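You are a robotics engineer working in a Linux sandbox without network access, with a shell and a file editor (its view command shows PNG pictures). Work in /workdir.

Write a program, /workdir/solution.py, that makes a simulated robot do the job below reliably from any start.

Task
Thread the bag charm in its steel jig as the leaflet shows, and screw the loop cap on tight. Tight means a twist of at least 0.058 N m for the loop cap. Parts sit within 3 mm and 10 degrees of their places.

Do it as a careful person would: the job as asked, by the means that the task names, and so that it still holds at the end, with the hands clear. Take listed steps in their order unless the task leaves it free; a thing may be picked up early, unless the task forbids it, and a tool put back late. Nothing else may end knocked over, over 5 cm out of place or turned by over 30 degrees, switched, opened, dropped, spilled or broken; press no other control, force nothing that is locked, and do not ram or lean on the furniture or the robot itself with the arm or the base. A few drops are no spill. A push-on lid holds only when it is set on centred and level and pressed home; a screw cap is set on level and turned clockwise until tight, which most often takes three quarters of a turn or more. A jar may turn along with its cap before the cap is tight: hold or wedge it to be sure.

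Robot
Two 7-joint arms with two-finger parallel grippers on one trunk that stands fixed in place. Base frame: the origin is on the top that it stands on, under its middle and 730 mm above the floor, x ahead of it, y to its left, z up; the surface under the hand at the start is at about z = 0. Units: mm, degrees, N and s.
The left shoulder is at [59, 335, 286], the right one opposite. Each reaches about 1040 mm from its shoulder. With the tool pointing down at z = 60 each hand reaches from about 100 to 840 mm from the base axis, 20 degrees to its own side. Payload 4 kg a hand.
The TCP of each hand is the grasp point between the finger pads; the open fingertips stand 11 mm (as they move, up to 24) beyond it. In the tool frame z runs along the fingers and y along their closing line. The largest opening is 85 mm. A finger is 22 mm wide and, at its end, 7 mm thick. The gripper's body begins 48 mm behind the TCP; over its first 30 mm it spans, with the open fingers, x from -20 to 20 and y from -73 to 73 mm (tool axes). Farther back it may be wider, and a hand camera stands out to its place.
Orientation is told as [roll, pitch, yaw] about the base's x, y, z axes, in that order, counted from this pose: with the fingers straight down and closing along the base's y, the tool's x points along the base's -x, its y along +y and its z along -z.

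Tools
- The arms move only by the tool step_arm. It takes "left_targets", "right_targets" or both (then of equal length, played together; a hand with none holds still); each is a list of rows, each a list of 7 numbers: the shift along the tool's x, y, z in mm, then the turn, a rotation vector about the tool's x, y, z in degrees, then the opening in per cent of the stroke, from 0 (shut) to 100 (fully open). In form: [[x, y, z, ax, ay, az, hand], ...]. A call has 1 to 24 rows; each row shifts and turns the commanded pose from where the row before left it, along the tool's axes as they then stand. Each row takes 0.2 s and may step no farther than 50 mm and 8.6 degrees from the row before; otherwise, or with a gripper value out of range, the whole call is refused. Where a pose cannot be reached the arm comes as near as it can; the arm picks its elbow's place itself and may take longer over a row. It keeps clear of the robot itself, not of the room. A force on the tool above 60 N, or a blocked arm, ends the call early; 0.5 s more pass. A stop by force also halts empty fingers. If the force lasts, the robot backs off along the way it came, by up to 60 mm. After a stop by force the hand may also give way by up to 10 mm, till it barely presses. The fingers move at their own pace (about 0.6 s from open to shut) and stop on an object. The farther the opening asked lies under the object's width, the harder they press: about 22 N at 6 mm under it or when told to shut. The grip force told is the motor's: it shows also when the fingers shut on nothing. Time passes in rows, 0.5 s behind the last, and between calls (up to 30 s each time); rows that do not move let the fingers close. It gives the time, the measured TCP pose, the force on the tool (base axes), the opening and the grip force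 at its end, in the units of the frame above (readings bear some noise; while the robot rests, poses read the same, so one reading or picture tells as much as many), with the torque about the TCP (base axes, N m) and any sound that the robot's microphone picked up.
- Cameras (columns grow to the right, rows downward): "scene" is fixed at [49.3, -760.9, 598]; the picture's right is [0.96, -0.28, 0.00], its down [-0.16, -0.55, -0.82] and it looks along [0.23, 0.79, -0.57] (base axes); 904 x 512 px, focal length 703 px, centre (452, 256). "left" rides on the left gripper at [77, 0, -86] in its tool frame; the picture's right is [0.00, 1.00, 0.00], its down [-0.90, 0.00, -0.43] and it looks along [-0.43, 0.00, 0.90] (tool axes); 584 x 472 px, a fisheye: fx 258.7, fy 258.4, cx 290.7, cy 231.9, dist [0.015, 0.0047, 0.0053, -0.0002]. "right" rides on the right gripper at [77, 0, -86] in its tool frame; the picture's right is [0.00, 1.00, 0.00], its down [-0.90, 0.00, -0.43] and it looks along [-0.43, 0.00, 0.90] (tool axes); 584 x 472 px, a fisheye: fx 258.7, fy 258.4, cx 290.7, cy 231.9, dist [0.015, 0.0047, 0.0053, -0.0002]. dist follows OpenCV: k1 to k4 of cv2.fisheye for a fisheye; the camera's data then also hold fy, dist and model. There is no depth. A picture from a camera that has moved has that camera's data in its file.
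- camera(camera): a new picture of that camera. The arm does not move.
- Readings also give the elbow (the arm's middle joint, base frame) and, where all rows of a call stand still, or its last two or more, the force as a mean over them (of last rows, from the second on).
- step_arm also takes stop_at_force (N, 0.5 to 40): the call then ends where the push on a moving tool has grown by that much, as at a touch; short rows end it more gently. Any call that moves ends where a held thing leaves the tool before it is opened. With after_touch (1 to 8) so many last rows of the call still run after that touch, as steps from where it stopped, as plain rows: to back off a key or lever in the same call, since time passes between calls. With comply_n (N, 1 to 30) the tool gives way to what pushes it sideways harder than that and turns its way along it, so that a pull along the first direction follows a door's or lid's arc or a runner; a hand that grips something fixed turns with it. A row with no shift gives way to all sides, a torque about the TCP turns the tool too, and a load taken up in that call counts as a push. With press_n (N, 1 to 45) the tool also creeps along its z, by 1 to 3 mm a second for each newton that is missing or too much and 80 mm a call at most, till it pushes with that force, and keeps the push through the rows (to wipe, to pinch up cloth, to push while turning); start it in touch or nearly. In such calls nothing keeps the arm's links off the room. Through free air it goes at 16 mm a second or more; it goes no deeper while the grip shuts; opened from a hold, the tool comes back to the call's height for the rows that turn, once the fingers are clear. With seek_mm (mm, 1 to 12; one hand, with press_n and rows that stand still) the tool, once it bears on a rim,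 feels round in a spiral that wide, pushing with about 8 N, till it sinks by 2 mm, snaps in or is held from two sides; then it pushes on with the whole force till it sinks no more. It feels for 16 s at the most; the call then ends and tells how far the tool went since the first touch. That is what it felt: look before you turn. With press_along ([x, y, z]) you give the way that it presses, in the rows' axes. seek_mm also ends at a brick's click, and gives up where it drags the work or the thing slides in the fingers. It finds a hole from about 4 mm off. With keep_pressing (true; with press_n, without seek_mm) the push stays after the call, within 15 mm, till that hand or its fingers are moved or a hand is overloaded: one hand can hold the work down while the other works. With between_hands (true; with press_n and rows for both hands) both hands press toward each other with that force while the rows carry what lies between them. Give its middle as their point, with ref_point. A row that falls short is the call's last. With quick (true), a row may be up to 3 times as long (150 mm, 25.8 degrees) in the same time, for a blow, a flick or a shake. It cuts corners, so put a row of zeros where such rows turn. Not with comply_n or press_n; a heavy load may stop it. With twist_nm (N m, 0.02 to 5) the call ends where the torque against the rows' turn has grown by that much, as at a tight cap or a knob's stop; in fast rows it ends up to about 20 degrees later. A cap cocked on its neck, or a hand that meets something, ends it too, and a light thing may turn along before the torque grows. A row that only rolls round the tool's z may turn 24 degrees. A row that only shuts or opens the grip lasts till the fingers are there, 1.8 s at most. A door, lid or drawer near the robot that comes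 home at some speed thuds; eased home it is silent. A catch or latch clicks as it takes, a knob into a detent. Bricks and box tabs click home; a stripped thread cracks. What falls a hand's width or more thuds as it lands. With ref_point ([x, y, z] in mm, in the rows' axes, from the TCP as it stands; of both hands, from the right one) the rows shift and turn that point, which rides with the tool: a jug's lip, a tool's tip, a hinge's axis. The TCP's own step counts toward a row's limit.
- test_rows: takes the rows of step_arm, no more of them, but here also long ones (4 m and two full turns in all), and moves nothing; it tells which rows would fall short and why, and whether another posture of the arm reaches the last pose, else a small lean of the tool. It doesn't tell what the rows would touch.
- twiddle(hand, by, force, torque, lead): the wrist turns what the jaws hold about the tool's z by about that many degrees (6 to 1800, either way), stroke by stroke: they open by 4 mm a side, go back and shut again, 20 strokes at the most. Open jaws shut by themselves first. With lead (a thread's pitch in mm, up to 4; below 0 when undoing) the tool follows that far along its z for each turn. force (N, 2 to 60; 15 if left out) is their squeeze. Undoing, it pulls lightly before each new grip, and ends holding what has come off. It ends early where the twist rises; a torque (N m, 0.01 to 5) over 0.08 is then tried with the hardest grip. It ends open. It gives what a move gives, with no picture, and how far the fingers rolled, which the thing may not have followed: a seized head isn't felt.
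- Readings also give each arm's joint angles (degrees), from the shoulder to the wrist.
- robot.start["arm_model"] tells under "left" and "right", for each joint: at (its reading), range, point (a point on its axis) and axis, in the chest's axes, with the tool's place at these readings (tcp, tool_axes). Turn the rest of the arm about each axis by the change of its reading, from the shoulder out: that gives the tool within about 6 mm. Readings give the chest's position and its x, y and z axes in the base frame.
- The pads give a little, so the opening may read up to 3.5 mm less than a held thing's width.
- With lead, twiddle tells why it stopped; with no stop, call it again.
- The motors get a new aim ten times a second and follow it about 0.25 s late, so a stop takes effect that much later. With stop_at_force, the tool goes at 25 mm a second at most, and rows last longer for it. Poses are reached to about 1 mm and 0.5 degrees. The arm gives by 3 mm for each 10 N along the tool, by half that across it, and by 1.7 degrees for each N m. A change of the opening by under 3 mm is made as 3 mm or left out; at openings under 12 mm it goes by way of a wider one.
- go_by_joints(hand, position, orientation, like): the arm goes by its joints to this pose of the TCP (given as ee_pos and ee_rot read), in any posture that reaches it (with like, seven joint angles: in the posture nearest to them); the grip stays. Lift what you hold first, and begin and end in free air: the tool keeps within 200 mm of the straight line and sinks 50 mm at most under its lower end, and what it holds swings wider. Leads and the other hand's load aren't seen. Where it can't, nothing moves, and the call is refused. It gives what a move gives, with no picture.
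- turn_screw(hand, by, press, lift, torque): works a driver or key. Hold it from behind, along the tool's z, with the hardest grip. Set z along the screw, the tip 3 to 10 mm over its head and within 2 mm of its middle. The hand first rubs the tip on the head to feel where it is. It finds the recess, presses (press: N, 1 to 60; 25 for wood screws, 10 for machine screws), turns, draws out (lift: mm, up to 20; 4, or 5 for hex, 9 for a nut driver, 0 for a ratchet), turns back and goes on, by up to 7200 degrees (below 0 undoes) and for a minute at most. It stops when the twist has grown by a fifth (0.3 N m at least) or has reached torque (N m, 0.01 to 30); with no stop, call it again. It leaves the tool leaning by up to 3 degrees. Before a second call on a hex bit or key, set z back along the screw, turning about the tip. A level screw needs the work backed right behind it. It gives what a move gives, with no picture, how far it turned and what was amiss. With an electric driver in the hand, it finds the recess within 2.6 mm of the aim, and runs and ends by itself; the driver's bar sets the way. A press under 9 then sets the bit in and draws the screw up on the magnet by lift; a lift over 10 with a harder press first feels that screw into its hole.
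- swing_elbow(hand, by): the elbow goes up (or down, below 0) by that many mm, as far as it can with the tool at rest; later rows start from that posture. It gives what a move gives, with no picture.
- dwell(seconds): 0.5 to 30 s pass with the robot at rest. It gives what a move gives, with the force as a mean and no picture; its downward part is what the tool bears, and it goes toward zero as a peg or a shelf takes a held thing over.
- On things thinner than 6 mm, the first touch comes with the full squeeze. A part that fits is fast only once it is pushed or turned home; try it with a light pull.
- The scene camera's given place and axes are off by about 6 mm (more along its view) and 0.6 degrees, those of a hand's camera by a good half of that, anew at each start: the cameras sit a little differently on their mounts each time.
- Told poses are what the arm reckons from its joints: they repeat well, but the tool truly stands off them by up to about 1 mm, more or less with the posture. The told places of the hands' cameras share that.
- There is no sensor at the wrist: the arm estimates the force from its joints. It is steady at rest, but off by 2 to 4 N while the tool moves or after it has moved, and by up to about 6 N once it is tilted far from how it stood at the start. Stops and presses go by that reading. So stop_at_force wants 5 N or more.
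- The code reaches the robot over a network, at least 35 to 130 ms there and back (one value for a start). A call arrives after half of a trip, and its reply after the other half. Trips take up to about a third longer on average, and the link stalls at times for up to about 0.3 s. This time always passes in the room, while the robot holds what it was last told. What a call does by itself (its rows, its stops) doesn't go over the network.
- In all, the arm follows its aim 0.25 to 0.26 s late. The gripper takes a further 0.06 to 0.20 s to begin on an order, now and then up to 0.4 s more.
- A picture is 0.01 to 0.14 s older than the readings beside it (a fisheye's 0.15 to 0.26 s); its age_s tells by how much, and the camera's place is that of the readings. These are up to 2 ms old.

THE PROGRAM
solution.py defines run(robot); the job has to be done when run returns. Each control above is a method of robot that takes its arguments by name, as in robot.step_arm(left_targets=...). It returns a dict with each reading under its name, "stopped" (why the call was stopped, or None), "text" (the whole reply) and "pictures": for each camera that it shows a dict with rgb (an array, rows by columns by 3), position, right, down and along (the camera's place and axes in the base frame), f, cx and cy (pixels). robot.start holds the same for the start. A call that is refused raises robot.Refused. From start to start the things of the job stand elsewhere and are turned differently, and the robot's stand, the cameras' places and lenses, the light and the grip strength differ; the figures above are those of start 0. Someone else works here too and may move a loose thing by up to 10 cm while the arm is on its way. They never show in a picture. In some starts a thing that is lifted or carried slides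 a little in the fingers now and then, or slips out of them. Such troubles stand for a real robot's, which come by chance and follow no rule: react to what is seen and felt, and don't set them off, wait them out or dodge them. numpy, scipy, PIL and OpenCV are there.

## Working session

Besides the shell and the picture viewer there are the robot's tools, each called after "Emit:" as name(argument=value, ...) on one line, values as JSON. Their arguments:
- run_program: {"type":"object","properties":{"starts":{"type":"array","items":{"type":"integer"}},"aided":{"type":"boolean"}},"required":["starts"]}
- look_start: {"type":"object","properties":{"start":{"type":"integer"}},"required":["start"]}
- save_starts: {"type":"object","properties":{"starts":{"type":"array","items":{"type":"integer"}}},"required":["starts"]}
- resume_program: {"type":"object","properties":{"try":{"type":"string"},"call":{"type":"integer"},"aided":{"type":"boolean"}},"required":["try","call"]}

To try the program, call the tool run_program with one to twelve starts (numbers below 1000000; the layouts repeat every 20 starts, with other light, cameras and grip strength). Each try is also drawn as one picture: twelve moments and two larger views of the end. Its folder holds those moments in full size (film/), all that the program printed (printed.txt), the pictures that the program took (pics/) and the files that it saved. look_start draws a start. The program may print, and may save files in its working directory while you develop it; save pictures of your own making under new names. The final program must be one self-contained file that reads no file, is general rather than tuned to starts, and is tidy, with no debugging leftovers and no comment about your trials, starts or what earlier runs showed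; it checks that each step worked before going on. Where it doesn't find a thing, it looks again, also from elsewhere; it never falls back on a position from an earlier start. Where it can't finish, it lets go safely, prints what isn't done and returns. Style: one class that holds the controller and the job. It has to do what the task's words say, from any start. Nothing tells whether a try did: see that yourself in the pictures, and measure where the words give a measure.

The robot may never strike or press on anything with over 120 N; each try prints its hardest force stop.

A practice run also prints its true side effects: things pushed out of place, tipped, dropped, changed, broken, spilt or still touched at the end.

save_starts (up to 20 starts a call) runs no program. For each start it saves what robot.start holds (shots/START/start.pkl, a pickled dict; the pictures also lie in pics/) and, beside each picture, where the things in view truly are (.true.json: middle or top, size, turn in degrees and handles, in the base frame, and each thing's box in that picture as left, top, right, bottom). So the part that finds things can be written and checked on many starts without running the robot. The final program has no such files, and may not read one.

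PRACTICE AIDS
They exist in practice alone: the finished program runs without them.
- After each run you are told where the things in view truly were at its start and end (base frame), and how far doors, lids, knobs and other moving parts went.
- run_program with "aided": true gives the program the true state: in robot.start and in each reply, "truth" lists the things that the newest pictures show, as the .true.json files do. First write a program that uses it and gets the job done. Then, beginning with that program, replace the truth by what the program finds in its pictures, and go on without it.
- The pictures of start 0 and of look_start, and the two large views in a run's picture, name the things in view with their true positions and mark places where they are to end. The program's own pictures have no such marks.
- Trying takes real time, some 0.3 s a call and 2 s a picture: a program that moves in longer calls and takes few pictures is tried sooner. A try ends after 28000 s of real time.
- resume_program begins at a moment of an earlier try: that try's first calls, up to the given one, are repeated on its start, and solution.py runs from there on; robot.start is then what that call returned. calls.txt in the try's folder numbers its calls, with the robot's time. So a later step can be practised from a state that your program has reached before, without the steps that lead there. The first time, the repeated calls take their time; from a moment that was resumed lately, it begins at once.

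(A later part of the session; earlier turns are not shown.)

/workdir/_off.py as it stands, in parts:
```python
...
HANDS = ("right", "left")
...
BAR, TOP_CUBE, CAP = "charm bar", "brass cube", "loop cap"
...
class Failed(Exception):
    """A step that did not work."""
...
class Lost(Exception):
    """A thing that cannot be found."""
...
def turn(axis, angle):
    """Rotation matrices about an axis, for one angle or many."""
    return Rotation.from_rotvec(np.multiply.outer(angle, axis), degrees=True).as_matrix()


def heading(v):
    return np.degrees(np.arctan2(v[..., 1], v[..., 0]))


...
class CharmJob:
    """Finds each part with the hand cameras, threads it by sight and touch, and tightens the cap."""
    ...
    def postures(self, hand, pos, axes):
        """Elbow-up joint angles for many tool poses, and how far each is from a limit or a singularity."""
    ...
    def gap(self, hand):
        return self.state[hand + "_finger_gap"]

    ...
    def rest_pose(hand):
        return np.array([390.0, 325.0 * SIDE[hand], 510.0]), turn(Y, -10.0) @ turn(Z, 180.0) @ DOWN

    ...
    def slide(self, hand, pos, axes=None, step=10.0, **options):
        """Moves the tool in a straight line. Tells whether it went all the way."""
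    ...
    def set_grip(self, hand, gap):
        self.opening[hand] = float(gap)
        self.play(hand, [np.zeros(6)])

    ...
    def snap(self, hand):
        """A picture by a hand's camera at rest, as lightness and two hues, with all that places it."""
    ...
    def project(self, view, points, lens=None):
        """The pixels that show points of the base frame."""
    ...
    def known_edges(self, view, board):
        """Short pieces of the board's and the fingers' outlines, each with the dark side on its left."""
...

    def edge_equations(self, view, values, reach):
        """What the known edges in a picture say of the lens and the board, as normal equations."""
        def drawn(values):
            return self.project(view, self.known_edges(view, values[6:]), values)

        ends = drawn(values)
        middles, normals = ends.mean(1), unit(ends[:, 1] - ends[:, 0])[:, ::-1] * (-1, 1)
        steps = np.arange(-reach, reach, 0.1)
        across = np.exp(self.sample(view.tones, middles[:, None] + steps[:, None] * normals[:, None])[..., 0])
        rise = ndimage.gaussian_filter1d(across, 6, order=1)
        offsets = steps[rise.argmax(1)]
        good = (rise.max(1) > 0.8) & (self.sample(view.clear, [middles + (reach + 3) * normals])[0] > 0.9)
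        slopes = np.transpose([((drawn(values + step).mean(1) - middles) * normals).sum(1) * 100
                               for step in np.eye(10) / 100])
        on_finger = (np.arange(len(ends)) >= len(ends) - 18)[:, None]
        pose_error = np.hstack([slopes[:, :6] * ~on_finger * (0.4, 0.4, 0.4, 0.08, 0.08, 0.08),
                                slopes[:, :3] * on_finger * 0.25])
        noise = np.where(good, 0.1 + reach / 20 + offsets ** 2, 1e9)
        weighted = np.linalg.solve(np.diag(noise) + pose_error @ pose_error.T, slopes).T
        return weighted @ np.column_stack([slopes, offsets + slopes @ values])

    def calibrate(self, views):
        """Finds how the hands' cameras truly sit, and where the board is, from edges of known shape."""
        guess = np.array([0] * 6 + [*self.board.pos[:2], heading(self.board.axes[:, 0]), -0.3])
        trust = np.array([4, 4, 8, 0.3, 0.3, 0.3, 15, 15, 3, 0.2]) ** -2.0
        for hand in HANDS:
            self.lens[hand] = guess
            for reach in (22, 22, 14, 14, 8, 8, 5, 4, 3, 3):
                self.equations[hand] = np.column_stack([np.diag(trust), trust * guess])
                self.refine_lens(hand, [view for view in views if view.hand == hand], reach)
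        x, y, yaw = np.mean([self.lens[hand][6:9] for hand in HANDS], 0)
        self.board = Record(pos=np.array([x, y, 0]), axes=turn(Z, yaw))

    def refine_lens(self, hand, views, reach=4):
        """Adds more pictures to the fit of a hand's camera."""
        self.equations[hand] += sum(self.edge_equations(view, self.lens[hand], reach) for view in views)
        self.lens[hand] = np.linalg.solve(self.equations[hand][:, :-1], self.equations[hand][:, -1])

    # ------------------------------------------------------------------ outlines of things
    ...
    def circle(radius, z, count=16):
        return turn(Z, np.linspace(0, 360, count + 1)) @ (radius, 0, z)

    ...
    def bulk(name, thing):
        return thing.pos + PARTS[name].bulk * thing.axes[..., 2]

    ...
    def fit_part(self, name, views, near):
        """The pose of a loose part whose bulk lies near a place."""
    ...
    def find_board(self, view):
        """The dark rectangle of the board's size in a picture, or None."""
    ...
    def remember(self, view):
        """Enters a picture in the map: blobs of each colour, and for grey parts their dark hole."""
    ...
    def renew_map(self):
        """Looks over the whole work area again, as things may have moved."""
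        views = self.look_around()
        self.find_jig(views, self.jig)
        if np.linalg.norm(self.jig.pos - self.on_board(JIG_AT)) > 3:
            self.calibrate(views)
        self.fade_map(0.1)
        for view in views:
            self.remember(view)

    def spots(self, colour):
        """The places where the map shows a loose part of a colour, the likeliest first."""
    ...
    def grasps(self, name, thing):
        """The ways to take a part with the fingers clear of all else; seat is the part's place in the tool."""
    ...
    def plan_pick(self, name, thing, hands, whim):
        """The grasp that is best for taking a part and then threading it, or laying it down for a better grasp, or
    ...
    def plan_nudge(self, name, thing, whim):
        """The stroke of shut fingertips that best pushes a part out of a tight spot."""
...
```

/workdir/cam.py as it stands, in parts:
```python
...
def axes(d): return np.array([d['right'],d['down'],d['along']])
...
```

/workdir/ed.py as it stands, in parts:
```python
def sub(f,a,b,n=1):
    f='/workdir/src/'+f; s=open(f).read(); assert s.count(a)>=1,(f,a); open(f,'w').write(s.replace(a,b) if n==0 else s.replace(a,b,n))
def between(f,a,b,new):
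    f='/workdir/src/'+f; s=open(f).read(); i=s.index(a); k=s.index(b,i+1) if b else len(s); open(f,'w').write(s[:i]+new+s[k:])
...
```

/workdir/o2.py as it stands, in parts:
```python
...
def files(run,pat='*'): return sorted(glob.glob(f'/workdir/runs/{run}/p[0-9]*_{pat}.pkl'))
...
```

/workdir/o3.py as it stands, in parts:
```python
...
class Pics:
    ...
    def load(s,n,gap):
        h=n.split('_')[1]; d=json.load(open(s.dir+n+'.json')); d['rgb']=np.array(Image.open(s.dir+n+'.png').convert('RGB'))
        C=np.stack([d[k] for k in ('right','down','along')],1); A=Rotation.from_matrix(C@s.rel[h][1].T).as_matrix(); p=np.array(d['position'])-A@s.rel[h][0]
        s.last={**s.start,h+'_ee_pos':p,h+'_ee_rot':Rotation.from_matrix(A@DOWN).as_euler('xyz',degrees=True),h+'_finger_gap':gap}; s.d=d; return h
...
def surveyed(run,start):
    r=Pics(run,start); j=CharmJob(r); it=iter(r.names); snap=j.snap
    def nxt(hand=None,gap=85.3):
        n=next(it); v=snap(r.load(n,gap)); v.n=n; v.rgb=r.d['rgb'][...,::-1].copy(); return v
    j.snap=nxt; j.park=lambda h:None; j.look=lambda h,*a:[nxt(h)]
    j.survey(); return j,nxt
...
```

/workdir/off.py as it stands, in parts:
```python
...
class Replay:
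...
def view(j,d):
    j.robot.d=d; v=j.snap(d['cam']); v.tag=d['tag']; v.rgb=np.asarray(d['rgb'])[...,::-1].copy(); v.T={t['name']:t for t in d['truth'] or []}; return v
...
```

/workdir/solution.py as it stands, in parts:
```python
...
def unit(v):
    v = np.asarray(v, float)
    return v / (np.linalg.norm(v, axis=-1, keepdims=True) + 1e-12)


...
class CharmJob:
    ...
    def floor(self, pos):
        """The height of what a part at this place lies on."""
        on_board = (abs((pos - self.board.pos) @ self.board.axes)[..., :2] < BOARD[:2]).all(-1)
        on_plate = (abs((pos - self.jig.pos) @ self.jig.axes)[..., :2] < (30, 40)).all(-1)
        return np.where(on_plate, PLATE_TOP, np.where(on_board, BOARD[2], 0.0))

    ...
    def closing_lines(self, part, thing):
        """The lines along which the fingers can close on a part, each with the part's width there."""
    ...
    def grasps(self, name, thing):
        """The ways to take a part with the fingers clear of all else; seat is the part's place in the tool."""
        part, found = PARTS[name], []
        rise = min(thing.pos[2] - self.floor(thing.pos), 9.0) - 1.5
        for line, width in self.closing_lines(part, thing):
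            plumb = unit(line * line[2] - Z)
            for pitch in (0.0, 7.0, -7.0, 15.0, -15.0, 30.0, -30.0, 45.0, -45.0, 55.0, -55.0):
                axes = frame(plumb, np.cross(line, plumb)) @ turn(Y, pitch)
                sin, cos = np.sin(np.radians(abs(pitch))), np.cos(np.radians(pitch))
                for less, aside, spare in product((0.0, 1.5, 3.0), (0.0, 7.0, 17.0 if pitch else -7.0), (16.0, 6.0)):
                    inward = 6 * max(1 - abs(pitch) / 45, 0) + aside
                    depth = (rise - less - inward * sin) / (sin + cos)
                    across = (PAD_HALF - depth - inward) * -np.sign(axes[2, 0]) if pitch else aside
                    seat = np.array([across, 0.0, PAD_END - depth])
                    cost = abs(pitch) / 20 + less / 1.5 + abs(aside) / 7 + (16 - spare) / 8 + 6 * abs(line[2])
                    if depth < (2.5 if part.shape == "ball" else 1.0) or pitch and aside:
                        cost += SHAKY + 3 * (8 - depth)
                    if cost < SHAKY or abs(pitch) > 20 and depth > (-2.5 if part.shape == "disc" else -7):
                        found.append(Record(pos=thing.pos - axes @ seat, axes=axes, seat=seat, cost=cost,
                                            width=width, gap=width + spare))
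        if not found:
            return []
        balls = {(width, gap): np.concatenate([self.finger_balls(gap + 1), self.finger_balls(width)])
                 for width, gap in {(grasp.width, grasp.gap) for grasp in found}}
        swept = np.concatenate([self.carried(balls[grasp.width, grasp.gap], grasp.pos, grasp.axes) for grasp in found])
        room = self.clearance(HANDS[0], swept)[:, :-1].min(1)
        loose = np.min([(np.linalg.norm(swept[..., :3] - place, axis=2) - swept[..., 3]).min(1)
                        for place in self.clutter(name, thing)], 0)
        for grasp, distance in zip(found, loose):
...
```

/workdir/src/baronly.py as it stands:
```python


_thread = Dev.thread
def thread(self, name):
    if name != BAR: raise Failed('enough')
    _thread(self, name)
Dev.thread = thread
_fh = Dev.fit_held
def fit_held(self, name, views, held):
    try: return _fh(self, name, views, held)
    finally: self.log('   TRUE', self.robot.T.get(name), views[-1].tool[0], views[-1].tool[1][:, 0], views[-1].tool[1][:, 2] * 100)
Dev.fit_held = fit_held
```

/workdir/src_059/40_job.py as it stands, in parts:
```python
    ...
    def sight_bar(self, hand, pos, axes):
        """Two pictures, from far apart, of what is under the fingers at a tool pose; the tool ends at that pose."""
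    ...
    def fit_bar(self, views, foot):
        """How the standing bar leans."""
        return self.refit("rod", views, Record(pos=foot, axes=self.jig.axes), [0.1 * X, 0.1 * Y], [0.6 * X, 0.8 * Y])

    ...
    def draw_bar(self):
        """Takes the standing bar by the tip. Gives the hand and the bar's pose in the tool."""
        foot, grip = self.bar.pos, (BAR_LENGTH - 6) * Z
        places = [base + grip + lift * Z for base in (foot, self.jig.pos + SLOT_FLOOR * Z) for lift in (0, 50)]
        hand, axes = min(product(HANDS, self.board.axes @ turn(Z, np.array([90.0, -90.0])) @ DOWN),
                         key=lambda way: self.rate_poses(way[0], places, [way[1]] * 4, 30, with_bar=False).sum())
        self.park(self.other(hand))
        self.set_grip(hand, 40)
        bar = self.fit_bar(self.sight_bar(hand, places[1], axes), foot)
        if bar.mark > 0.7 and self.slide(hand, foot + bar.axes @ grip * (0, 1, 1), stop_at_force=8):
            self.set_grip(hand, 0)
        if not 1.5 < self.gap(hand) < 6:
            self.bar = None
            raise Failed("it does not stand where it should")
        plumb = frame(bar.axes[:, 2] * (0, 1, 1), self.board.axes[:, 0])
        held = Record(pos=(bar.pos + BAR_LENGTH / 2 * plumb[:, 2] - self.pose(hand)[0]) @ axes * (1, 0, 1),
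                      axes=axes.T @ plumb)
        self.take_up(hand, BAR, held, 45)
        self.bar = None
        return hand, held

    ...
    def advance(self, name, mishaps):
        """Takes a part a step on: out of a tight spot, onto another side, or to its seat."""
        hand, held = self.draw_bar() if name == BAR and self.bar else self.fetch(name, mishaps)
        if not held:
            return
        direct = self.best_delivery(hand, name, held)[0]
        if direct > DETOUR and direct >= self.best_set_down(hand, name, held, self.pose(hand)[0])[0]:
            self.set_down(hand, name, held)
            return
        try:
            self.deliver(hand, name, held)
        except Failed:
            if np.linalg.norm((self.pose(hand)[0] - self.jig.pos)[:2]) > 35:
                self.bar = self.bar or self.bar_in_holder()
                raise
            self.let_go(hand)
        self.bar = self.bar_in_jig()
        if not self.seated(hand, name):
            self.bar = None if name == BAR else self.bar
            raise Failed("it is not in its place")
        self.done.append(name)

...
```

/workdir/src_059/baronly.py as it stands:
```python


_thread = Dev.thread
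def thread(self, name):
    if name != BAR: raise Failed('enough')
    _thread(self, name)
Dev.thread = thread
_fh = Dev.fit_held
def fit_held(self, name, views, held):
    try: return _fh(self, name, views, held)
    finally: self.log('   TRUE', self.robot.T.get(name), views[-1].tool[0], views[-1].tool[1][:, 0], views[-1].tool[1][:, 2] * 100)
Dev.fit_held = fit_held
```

View /workdir/v.png

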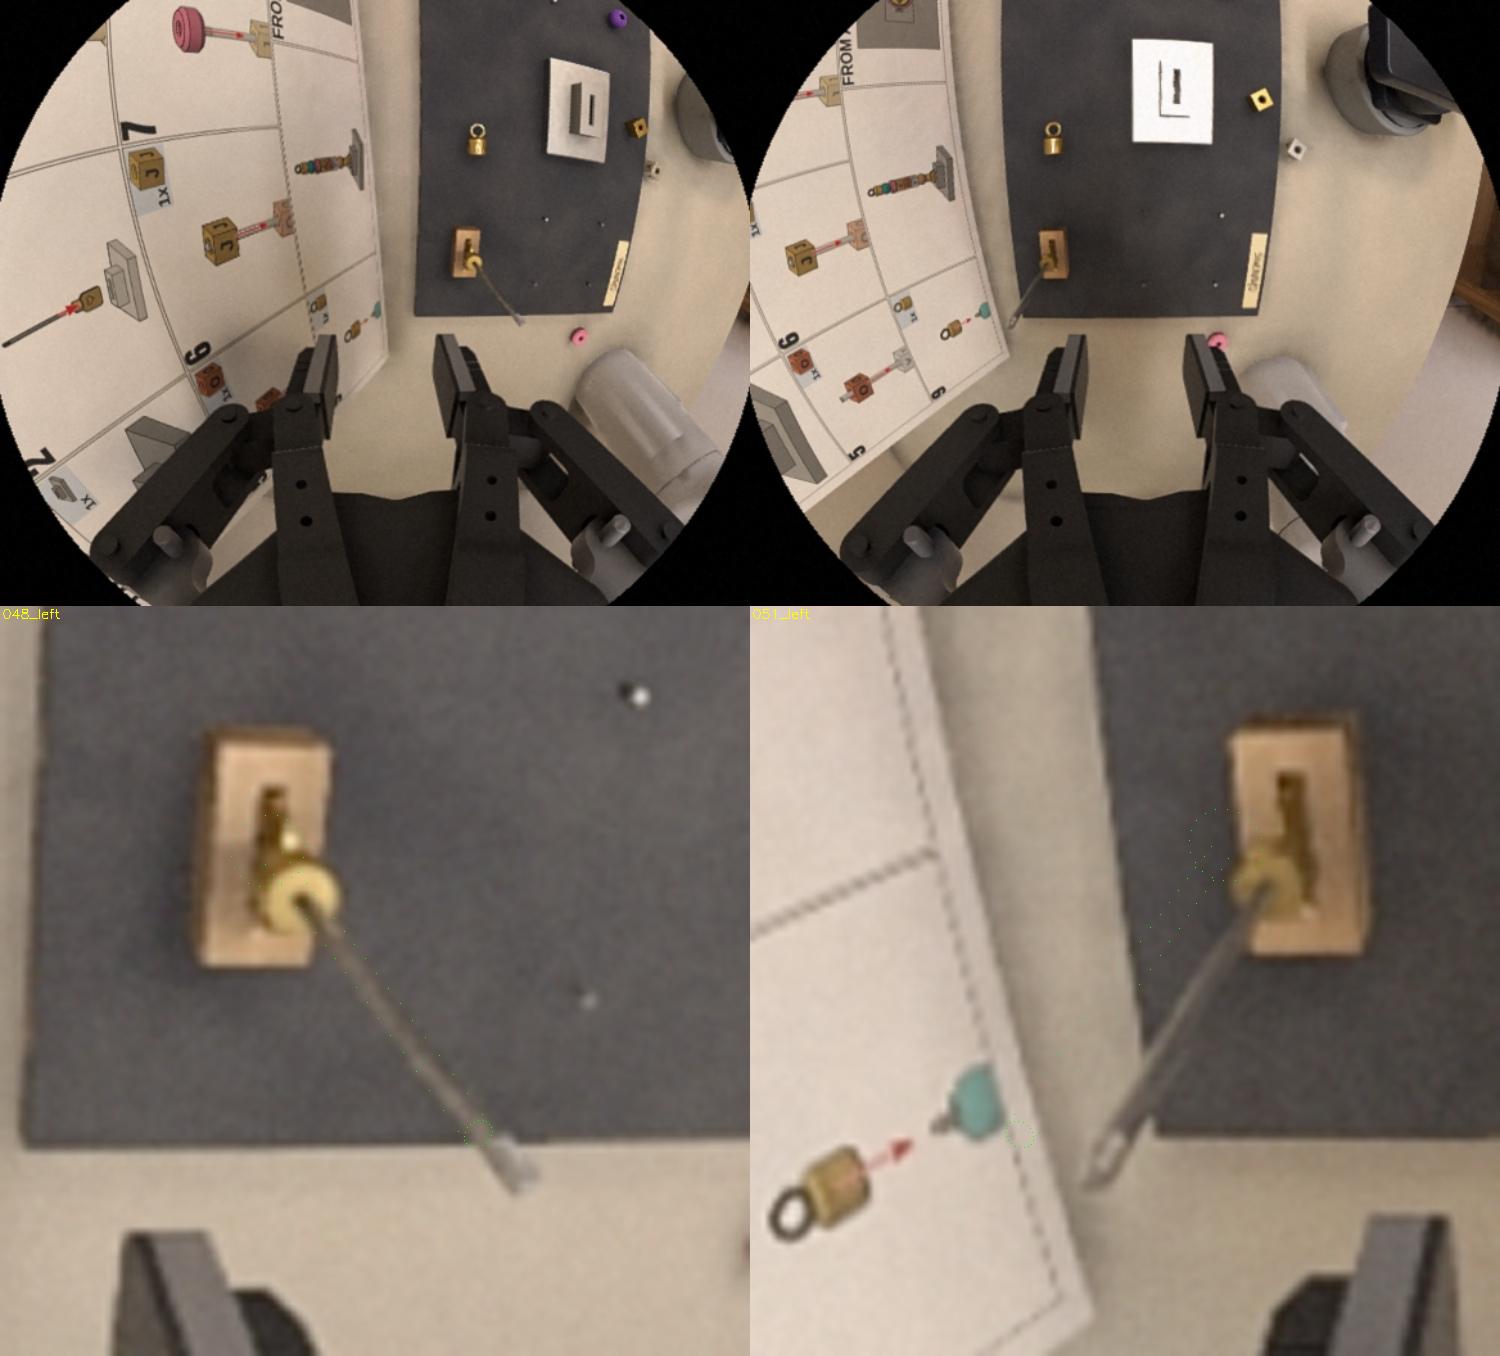

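```bash
cd /workdir && cat > t_207.py <<'E'
from o3 import *
r=Pics('059_start207',207); j=CharmJob(r)
vs=[]
for n in r.names[:10]:
    v=j.snap(r.load(n,85.3)); v.n=n; v.rgb=r.d['rgb'][...,::-1].copy(); vs.append(v)
for v in vs[:2]:
    b=j.find_board(v); print(v.hand,b and (b.pos,heading(b.axes[:,0])))
j.board=next(filter(None,map(j.find_board,vs[:2])))
rl=j.refine_lens
def refine(h,v,reach): rl(h,v,reach); print(h,reach,j.lens[h])
j.refine_lens=refine; j.calibrate(vs)
ims=[]
for v in vs:
    if v.hand=='left':
        im=cv2.resize(v.rgb,None,fx=1,fy=1)
        for p in j.project(v,j.known_edges(v,j.lens['left'][6:])).mean(1): cv2.circle(im,np.int32(p.round()),1,(0,255,0),-1)
        ims.append(im)
ims.append(ims[0]*0); cv2.imwrite('v.png',np.vstack([np.hstack(ims[:3]),np.hstack(ims[3:])]))
E
python3 t_207.py
```

```text
right (array([217.56,  42.89,   0.  ]), np.float64(-0.6820602416992188))
left (array([208.75,  36.25,   0.  ]), np.float64(0.0))
right 22 [  3.53   3.97  -0.06  -0.16  -0.03  -0.21 208.26  41.92  -0.28  -0.32]
right 22 [  2.24   3.74   1.03  -0.23   0.07  -0.3  206.24  41.13   0.01  -0.32]
right 14 [  1.98   3.65   1.21  -0.24   0.09  -0.3  206.11  40.99   0.03  -0.33]
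right 14 [  1.97   3.62   1.21  -0.25   0.1   -0.3  206.12  41.     0.03  -0.33]
right 8 [  1.86   3.72   1.22  -0.24   0.1   -0.28 206.16  40.95   0.03  -0.31]
right 8 [  1.85   3.73   1.22  -0.24   0.1   -0.28 206.15  40.95   0.04  -0.31]
right 5 [  1.84   3.78   1.25  -0.22   0.1   -0.27 206.14  40.93   0.03  -0.31]
right 4 [  1.76   3.77   1.31  -0.22   0.1   -0.25 206.16  40.87   0.02  -0.33]
right 3 [  1.73   3.76   1.29  -0.22   0.11  -0.25 206.18  40.86   0.02  -0.33]
right 3 [  1.72   3.77   1.29  -0.22   0.11  -0.24 206.19  40.85   0.02  -0.33]
left 22 [  1.23   0.8   -1.51  -0.15  -0.53   0.29 213.63  42.97  -1.39  -0.36]
left 22 [  1.12   1.53  -1.51  -0.17  -0.57   0.51 212.57  42.77  -1.11  -0.38]
left 14 [  0.35   2.04  -1.57  -0.18  -0.53   0.62 211.99  42.35  -0.88  -0.37]
left 14 [ -0.83   2.35  -1.65  -0.18  -0.44   0.59 211.22  41.78  -0.67  -0.38]
left 8 [ -2.25   2.95  -1.56  -0.22  -0.31   0.48 210.72  40.91  -0.45  -0.32]
left 8 [ -2.85   2.7   -1.8   -0.25  -0.27   0.47 210.29  40.66  -0.41  -0.29]
left 5 [ -2.78   3.58  -1.36  -0.22  -0.26   0.46 211.    40.42  -0.34  -0.28]
left 4 [ -2.61   3.95  -1.21  -0.24  -0.27   0.47 211.46  40.32  -0.35  -0.25]
left 3 [ -2.44   4.41  -0.9   -0.27  -0.29   0.5  212.16  40.14  -0.36  -0.25]
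left 3 [ -2.29   4.9   -0.64  -0.26  -0.29   0.5  212.68  40.07  -0.36  -0.24]
```

View /workdir/v.png

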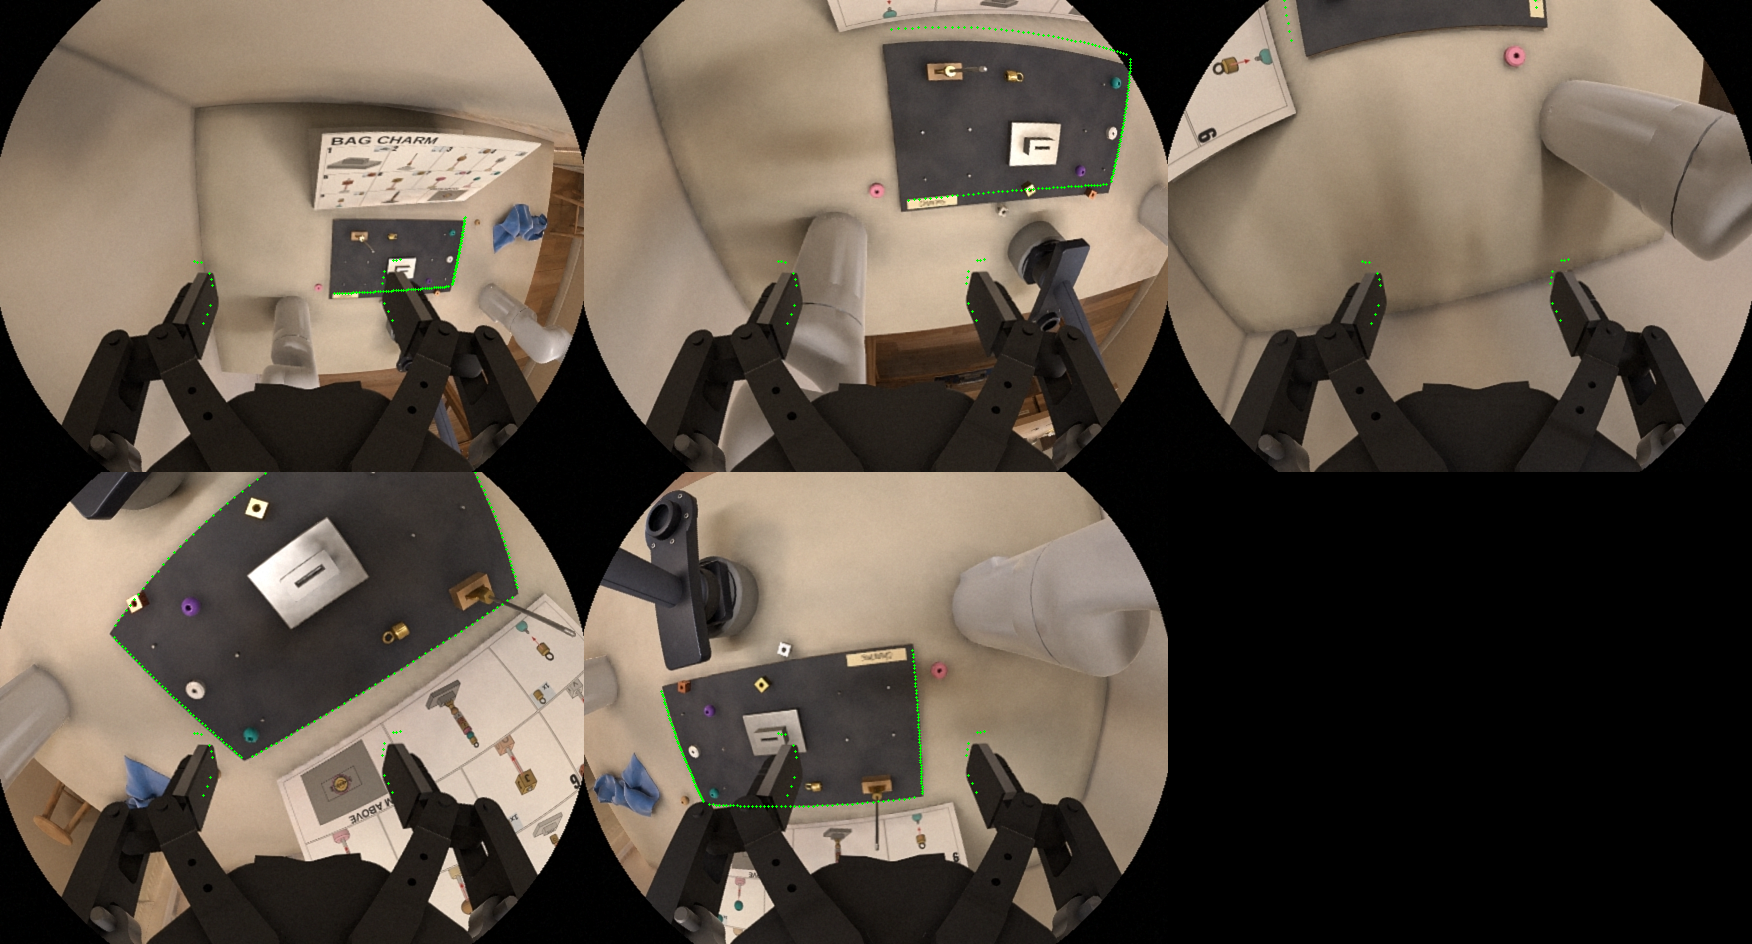

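```bash
cd /workdir && cat > t_cal4.py <<'E'
import os; os.environ['OMP_NUM_THREADS']='1'; os.environ['OPENBLAS_NUM_THREADS']='1'
from o3 import *
import inspect,textwrap,_off
src=textwrap.dedent(inspect.getsource(CharmJob.edge_equations))
def variant(expr):
    d=dict(vars(_off)); exec(src.replace('0.1 + reach / 20 + offsets ** 2',expr),d); return d['edge_equations']
V={'old':CharmJob.edge_equations,'ann':variant('0.25 + ((reach - 3) / 2) ** 2 + offsets ** 2')}
runs={}
for d in sorted(glob.glob('runs/0[23]*_start*')):
    r=os.path.basename(d); fs=files(r)
    if len(fs)>11 and 'survey' in fs[0] and all('look_around' in f for f in fs[2:10]): runs[int(r.split('start')[1])]=r
part=int(sys.argv[1]); rng=np.random.default_rng(part); bad={k:0 for k in V}; n=0; G=[]; L=[]
for s,r in sorted(runs.items())[part::2]:
    j=CharmJob(Replay()); vs=[view(j,f) for f in files(r)[:10]]
    bs=[j.find_board(v) for v in vs[:2]]; j.board=next(filter(None,bs)); t=time.time(); j.calibrate(vs); t=time.time()-t; ref=dict(j.lens); b0=j.board
    G+=[[*(b.pos-b0.pos)[:2],heading(b.axes[:,0])] for b in bs if b]; L+=[ref[h][:6] for h in HANDS]
    for trial in range(2):
        d=rng.normal(size=3)*(9,7,1); e={h:rng.normal(size=3)*(2,2,3) for h in HANDS}
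        ws=[Record(**{**vars(v),'eye':v.eye-v.axes@e[v.hand]}) for v in vs]; n+=2
        for k,f in V.items():
            j.edge_equations=partial(f,j); j.board=Record(pos=b0.pos+(*d[:2],0),axes=turn(Z,d[2])); j.calibrate(ws)
            for h in HANDS:
                err=j.lens[h]-ref[h]; err[:3]-=e[h]
                if abs(err[[0,1,6,7]]).max()>1: bad[k]+=1; k!='old' and print(s,k,h,d,ref[h][:3]+e[h],err,flush=True)
print(n,bad,'time',t,'guess sd',np.std(G,0),np.abs(G).max(0),'lens sd',np.std(L,0),np.abs(L).max(0))
E
(timeout 560 python3 t_cal4.py 0 > a0.txt 2>&1 & sleep 3; timeout 560 python3 t_cal4.py 1 > a1.txt 2>&1; wait); cat a0.txt a1.txt
```

```text
136 {'old': 5, 'ann': 0} time 0.5946424007415771 guess sd [3.6  5.03 0.21] [11.24 10.17  0.82] lens sd [2.41 1.74 4.13 0.18 0.21 0.17] [ 6.99  4.22 11.27  0.57  0.69  0.44]
132 {'old': 2, 'ann': 0} time 0.611290693283081 guess sd [4.01 4.5  0.21] [14.29 11.27  0.88] lens sd [2.14 1.79 3.59 0.19 0.2  0.19] [5.52 4.55 9.08 0.48 0.56 0.51]
```

```bash
cd /workdir && grep -h "survey board" runs/*/log.txt | python3 -c "
import sys,re,numpy as np
D=[]
for l in sys.stdin:
    a=re.findall(r'array\(\[([^]]*)\]',l)
    if len(a)==2: D.append(np.linalg.norm(np.subtract(*[[float(x) for x in s.split(',')][:2] for s in a])))
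print(len(D),np.sort(D)[-8:].round(2))"
grep -n "def calibrate" src/*.py; python3 - <<'E'
from ed import *
sub(S,"0.1 + reach / 20 + offsets ** 2","0.25 + (max(reach - 4, 0) / 2) ** 2 + offsets ** 2")
between(S,"    def calibrate(self, views):","    def refine_lens(",'''    def calibrate(self, views):
        """Finds how the hands' cameras truly sit, and where the board is, from edges of known shape."""
        trust = np.array([4, 4, 8, 0.3, 0.3, 0.3, 15, 15, 3, 0.2]) ** -2.0
        for _ in range(4):
            guess = np.array([0] * 6 + [*self.board.pos[:2], heading(self.board.axes[:, 0]), -0.3])
            for hand in HANDS:
                self.lens[hand] = guess
                for reach in (22, 22, 14, 14, 8, 8, 5, 4, 3, 3):
                    self.equations[hand] = np.column_stack([np.diag(trust), trust * guess])
                    self.refine_lens(hand, [view for view in views if view.hand == hand], reach)
            x, y, yaw = np.mean([self.lens[hand][6:9] for hand in HANDS], 0)
            self.board = Record(pos=np.array([x, y, 0]), axes=turn(Z, yaw))
            if np.linalg.norm(self.lens["left"][6:8] - self.lens["right"][6:8]) < 4:
                return
        raise Lost("the two cameras do not agree on where the work board is")

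''')
between(J,"        bar = self.fit_bar(self.sight_bar(hand, places[1], axes), foot)","        if not 1.5 < self.gap(hand) < 6:",'''        bar = self.fit_bar(self.sight_bar(hand, places[1], axes), foot)
        # The arms keep off this place until both sight and touch have had their say.
        seen = bar.mark > 0.7
        bar = bar if seen else self.bar
        if self.slide(hand, foot + bar.axes @ grip * (0, 1, 1), stop_at_force=8):
            self.set_grip(hand, 0)
        elif seen:
            raise Failed("something is in the way of the fingers")
''')
sub(J,"# The arms keep off this place until both sight and touch have had their say.","# A bar that is not seen is still felt for, as the arms will no longer keep off a place found empty.")
sub(J,"""            self.bar = None if name == BAR else self.bar
""","")
E
sed -n '/def draw_bar/,/def nudge/p' src/40_job.py; python3 - <<'E'
import re
s=open('/workdir/t_207.py').read().replace("def refine(h,v,reach): rl(h,v,reach); print(h,reach,j.lens[h])","def refine(h,v,reach): rl(h,v,reach); h=='left' and print(h,reach,j.lens[h])")
open('/workdir/t_207.py','w').write(s)
E
python3 t_207.py
```

```text
147 [2.15 2.18 2.19 2.2  2.2  2.28 2.38 2.92]
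src/20_sight.py:108:    def calibrate(self, views):
    def draw_bar(self):
        """Takes the standing bar by the tip. Gives the hand and the bar's pose in the tool."""
        foot, grip = self.bar.pos, (BAR_LENGTH - 6) * Z
        places = [base + grip + lift * Z for base in (foot, self.jig.pos + SLOT_FLOOR * Z) for lift in (0, 50)]
        hand, axes = min(product(HANDS, self.board.axes @ turn(Z, np.array([90.0, -90.0])) @ DOWN),
                         key=lambda way: self.rate_poses(way[0], places, [way[1]] * 4, 30, with_bar=False).sum())
        self.park(self.other(hand))
        self.set_grip(hand, 40)
        bar = self.fit_bar(self.sight_bar(hand, places[1], axes), foot)
        # A bar that is not seen is still felt for, as the arms will no longer keep off a place found empty.
        seen = bar.mark > 0.7
        bar = bar if seen else self.bar
        if self.slide(hand, foot + bar.axes @ grip * (0, 1, 1), stop_at_force=8):
            self.set_grip(hand, 0)
        elif seen:
            raise Failed("something is in the way of the fingers")
        if not 1.5 < self.gap(hand) < 6:
            self.bar = None
            raise Failed("it does not stand where it should")
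        plumb = frame(bar.axes[:, 2] * (0, 1, 1), self.board.axes[:, 0])
        held = Record(pos=(bar.pos + BAR_LENGTH / 2 * plumb[:, 2] - self.pose(hand)[0]) @ axes * (1, 0, 1),
                      axes=axes.T @ plumb)
        self.take_up(hand, BAR, held, 45)
        self.bar = None
        return hand, held

    def nudge(self, name, thing, stroke):
right (array([217.56,  42.89,   0.  ]), np.float64(-0.6820602416992188))
left (array([208.75,  36.25,   0.  ]), np.float64(0.0))
left 22 [ -0.62  -0.11  -3.73  -0.01  -0.26   0.13 210.37  43.54  -1.42  -0.32]
left 22 [ -1.55  -0.27  -4.54  -0.02  -0.24   0.11 208.04  43.14  -0.77  -0.32]
left 14 [ -3.38  -0.39  -4.3   -0.07  -0.19   0.14 206.14  41.97  -0.2   -0.32]
left 14 [ -4.14  -0.54  -4.22  -0.12  -0.13   0.11 205.77  41.59  -0.05  -0.31]
left 8 [ -4.29  -0.62  -3.99  -0.06  -0.17   0.18 205.4   41.45  -0.03  -0.3 ]
left 8 [ -4.24  -0.55  -3.97  -0.04  -0.17   0.17 205.4   41.47  -0.01  -0.29]
left 5 [ -4.09  -0.29  -3.84   0.02  -0.18   0.16 205.38  41.54   0.01  -0.31]
left 4 [ -4.06  -0.25  -3.75   0.04  -0.18   0.15 205.38  41.56   0.02  -0.32]
left 3 [ -4.04  -0.27  -3.77   0.04  -0.18   0.14 205.38  41.57   0.03  -0.32]
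left 3 [ -4.05  -0.25  -3.75   0.05  -0.18   0.14 205.39  41.57   0.03  -0.32]
```

```bash
cd /workdir && sed -n 1,400p runs/059_start175/calls.txt | awk '{printf "%s", $4=="camera"?"C"(++n)" ":substr($4,1,1)} END {print ""}'; python3 - <<'E'
import glob,os,cv2,numpy as np
fs=sorted([f for f in glob.glob('/workdir/runs/059_start175/pics/*.png') if '/000_' not in f],key=lambda f:int(os.path.basename(f).split('_')[0]))
L=[l.split()[3] for l in open('/workdir/runs/059_start175/calls.txt')]
idx=[i for i,x in enumerate(L) if x=='camera']
sel=[k for k,i in enumerate(idx) if L[i+1]=='step_arm' and L[i+2]=='step_arm'][:6]; print(sel)
ims=[cv2.resize(cv2.imread(fs[k])[100:370,150:430],None,fx=2,fy=2,interpolation=cv2.INTER_CUBIC) for k in sel]
cv2.imwrite('/workdir/v2.png',np.vstack([np.hstack(ims[:3]),np.hstack(ims[3:])]))
E
```

```text
ggdC1 dC2 gdC3 gdC4 gdC5 gdC6 ggdC7 gdC8 ggdC9 gdC10 sgdC11 gdC12 gsssgssggdC13 gdC14 gdC15 gdC16 ggsdC17 gdC18 ggdC19 gdC20 sgdC21 gdC22 gssggdC23 gdC24 gdC25 gdC26 ggsdC27 gdC28 gdC29 gdC30 ggdC31 gdC32 ggdC33 ggdC34 gdC35 gdC36 ggdC37 gdC38 ggdC39 gsgsssssgsdC40 gdC41 gdC42 gdC43 ggdC44 gdC45 gdC46 gdC47 ggdC48 gdC49 ggdC50 gsgsssssgsdC51 gdC52 gdC53 gdC54 ggdC55 gdC56 gdC57 gdC58 ggdC59 gdC60 ggdC61 ggdC62 gdC63 ggdC64 gsgsssssgsdC65 gdC66 gdC67 gdC68 ggdC69 gdC70 gdC71 gdC72 ggdC73 gdC74 ggdC75 ggdC76 gdC77 ggdC78 gsgssssgsdC79 ggdC80 ggdC81 gdC82 gsgssssgsdC83 ggdC84 gdC85 gdC86 gdC87 gdC88 gdC89 gsgdC90 ssssggsssgsdC91 gggdC92 gdC93 gdC94 gsggdC95 ssssggdC96 ggdC97 g
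[89, 94, 103, 110, 117, 124]
```

View /workdir/v2.png

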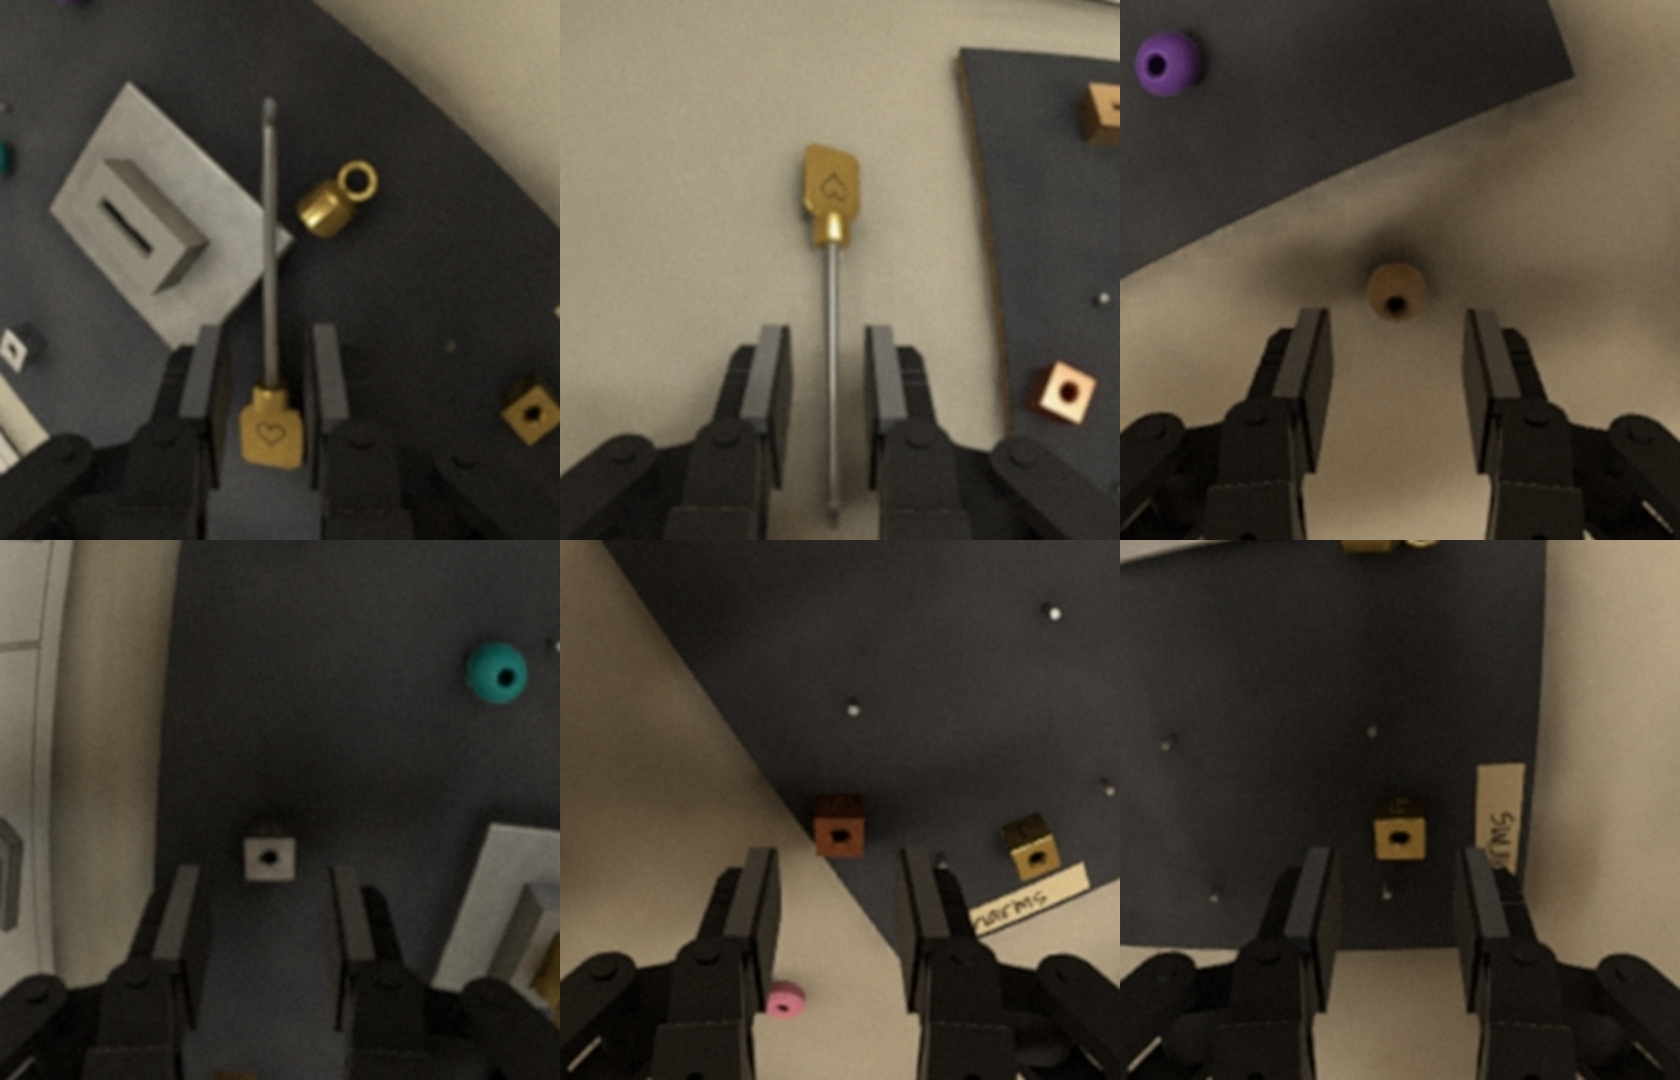

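```bash
cd /workdir && cat > t_175.py <<'E'
from o3 import *
j,nxt=surveyed('059_start175',175); r=j.robot; j.bar=None
def V(k):
    n=r.names[k-1]; v=CharmJob.snap(j,r.load(n,85.3)); v.n=k; v.rgb=r.d['rgb'][...,::-1].copy(); return v
for k in range(23,31): j.remember(V(k))
vs=[V(k) for k in (37,38,39)]
for v in vs: j.remember(v)
print([(s.pos,round(s.mark,2)) for s in j.spots('brass')])
c=np.mean([v.eye for v in vs],0); near=min(j.spots('brass'),key=lambda s:np.linalg.norm((s.pos-c)[:2])).pos
f=j.fit_part(BAR,vs,near); print(f.pos,f.axes[:,2],f.mark,j.bulk(BAR,f),'jig',j.jig.pos)
for h in HANDS:
    p,a=j.rest_pose(h); j.state[h+'_joint angles']=j.postures(h,p,a)[0][0]; j.state[h+'_ee_pos']=p
print('grasps',len(j.grasps(BAR,f)),j.plan_pick(BAR,f,HANDS,2).cost)
s=j.plan_nudge(BAR,f,2); print(s.cost,s.pos+24*s.axes[:,2],s.axes[:,2],s.way)
pickle.dump(vars(f),open('f175.pkl','wb'))
cv2.imwrite('v.png',np.hstack([v.rgb for v in vs]))
E
python3 t_175.py
```

```text
[(array([189.93, -18.76,  17.  ]), np.float64(0.73)), (array([187.76,  67.23,  17.  ]), np.float64(0.65)), (array([281.96, -34.58,  17.  ]), np.float64(0.62)), (array([ 108.23, -176.92,    8.  ]), np.float64(0.08)), (array([325.74,  79.5 ,  17.  ]), np.float64(0.08))]
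[243.85 -32.77  25.22] [-1.    0.01  0.04] 1.4929696004704867 [291.81 -33.4   23.21] jig [236.29 -58.63   0.  ]
grasps 0 inf
-6.787467515472083 [314.99 -27.19  22.77] [-0.2  -0.05 -0.98] [-36.71  -9.84   0.  ]
```

View /workdir/v.png

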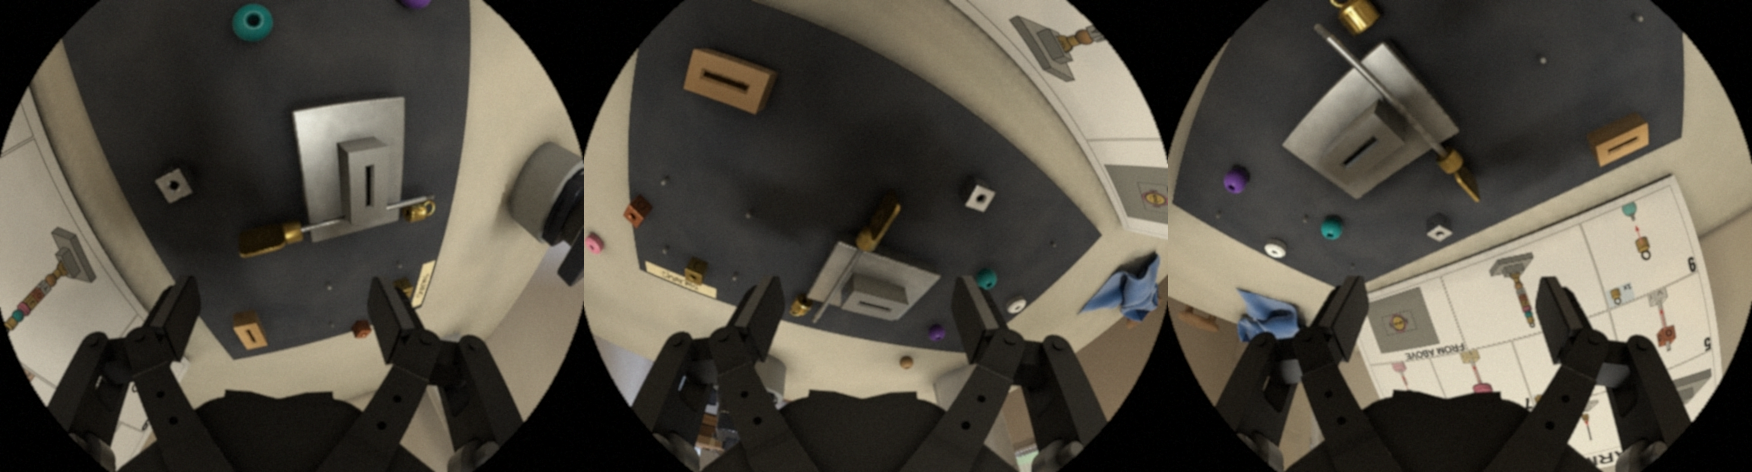

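```bash
cd /workdir && python3 - <<'E'
from ed import *
sub(P,"""        rise = min(thing.pos[2] - self.floor(thing.pos), 9.0) - 1.5
        for line, width in self.closing_lines(part, thing):
            plumb = unit(line * line[2] - Z)
""","""        for (line, width), along in product(self.closing_lines(part, thing), (0, 25, 48) if name == BAR else (0,)):
            point, plumb = thing.pos + along * thing.axes[:, 2], unit(line * line[2] - Z)
            rise = min(point[2] - self.floor(point), 9.0) - 1.5
""")
sub(P,"""                        found.append(Record(pos=thing.pos - axes @ seat, axes=axes, seat=seat, cost=cost,
                                            width=width, gap=width + spare))
""","""                        pos = point - axes @ seat
                        found.append(Record(pos=pos, axes=axes, seat=(thing.pos - pos) @ axes, cost=cost + along / 10,
                                            width=width, gap=width + spare))
""")
E
python3 t_175.py | tail -3; sed -n 40,50p runs/059_start175/calls.txt; cat src/[0-4]*.py src/dev.py src/baronly.py > solution.py; python3 -m py_compile solution.py && echo ok; cat src/[0-5]*.py | awk 'length>120'
```

```text
[243.85 -32.77  25.22] [-1.    0.01  0.04] 1.4929696004704867 [291.81 -33.4   23.21] jig [236.29 -58.63   0.  ]
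grasps 696 38.17171682297264
-10.348695328389852 [318.64 -40.59  21.  ] [ 0.  0. -1.] [-36.71   9.84   0.  ]
40 102.8 s go_by_joints
41 105.5 s step_arm
42 106.7 s step_arm
43 108.5 s step_arm
44 110.3 s go_by_joints
45 111.3 s step_arm
46 112.8 s step_arm
47 116.2 s go_by_joints
48 120.0 s go_by_joints
49 121.1 s dwell
50 121.2 s camera
ok
```

```bash
cd /workdir && python3 - <<'E'
from ed import *
sub(P,"""        for (line, width), along in product(self.closing_lines(part, thing), (0, 25, 48) if name == BAR else (0,)):
""","""        for (line, width), along in product(self.closing_lines(part, thing), (0, -13, 25, 48) if name == BAR else (0,)):
""")
sub(P,"""                        pos = point - axes @ seat
                        found.append(Record(pos=pos, axes=axes, seat=(thing.pos - pos) @ axes, cost=cost + along / 10,
                                            width=width, gap=width + spare))
""","""                        found.append(Record(pos=point - axes @ seat, axes=axes, seat=seat + (thing.pos - point) @ axes,
                                            cost=cost + abs(along) / 7, width=width, gap=width + spare))
""")
E
python3 t_175.py | tail -3; cat src/[0-4]*.py src/dev.py src/baronly.py > solution.py; python3 -m py_compile solution.py && echo ok; cat src/[0-5]*.py | awk 'length>120'
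```

```text
[243.85 -32.77  25.22] [-1.    0.01  0.04] 1.4929696004704867 [291.81 -33.4   23.21] jig [236.29 -58.63   0.  ]
grasps 750 40.734954727804805
-11.819605548445079 [311.45 -13.76  21.  ] [ 0.  0. -1.] [-26.87 -26.87   0.  ]
ok
```

Emit:
resume_program(try="059_start175", call=47, aided=true)

```text
start 175: the program ran to its end; ended at 665 s after 246 calls; force stops 0; side effects: none; picture: runs/061_start175/film.png
truly, at the start (base frame, mm): charm bar middle [328.0, 66.0, 72.0], turned -90.0 degrees; wooden bead middle [106.0, -179.0, 8.0], turned 72.0 degrees; aluminium cube middle [329.0, -78.0, 16.0], turned -171.0 degrees; copper cube middle [226.0, 117.0, 16.0], turned 151.0 degrees; brass cube middle [188.0, 67.0, 16.0], turned 88.0 degrees; pink bead middle [147.0, 190.0, 5.0], turned -32.0 degrees; teal bead middle [275.0, -142.0, 17.0], turned 46.0 degrees; loop cap middle [184.0, -19.0, 16.0], turned -95.0 degrees; leaflet middle [499.0, -86.0, 133.0], turned -94.0 degrees; white bead middle [256.0, -214.0, 14.0], turned -90.0 degrees; blue cloth middle [351.0, -518.0, 16.0], its own corners [[398.0, -619.0, 5.0], [346.0, -522.0, 1.0], [260.0, -408.0, 1.0], [418.0, -538.0, 1.0]], 26% lying open; black work board middle [256.0, -59.0, 12.0], turned -90.0 degrees; beading jig middle [236.0, -59.0, 23.0], turned -90.0 degrees; purple bead middle [194.0, -154.0, 17.0], turned -90.0 degrees
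truly, at the end (base frame, mm): charm bar middle [234.0, -59.0, 84.0], turned -90.0 degrees; wooden bead middle [106.0, -179.0, 8.0], turned 72.0 degrees; aluminium cube middle [329.0, -78.0, 16.0], turned -171.0 degrees; copper cube middle [226.0, 117.0, 16.0], turned 151.0 degrees; brass cube middle [188.0, 67.0, 16.0], turned 88.0 degrees; pink bead middle [147.0, 190.0, 5.0], turned -32.0 degrees; teal bead middle [275.0, -142.0, 17.0], turned 46.0 degrees; loop cap middle [184.0, -25.0, 16.0], turned -95.0 degrees
```

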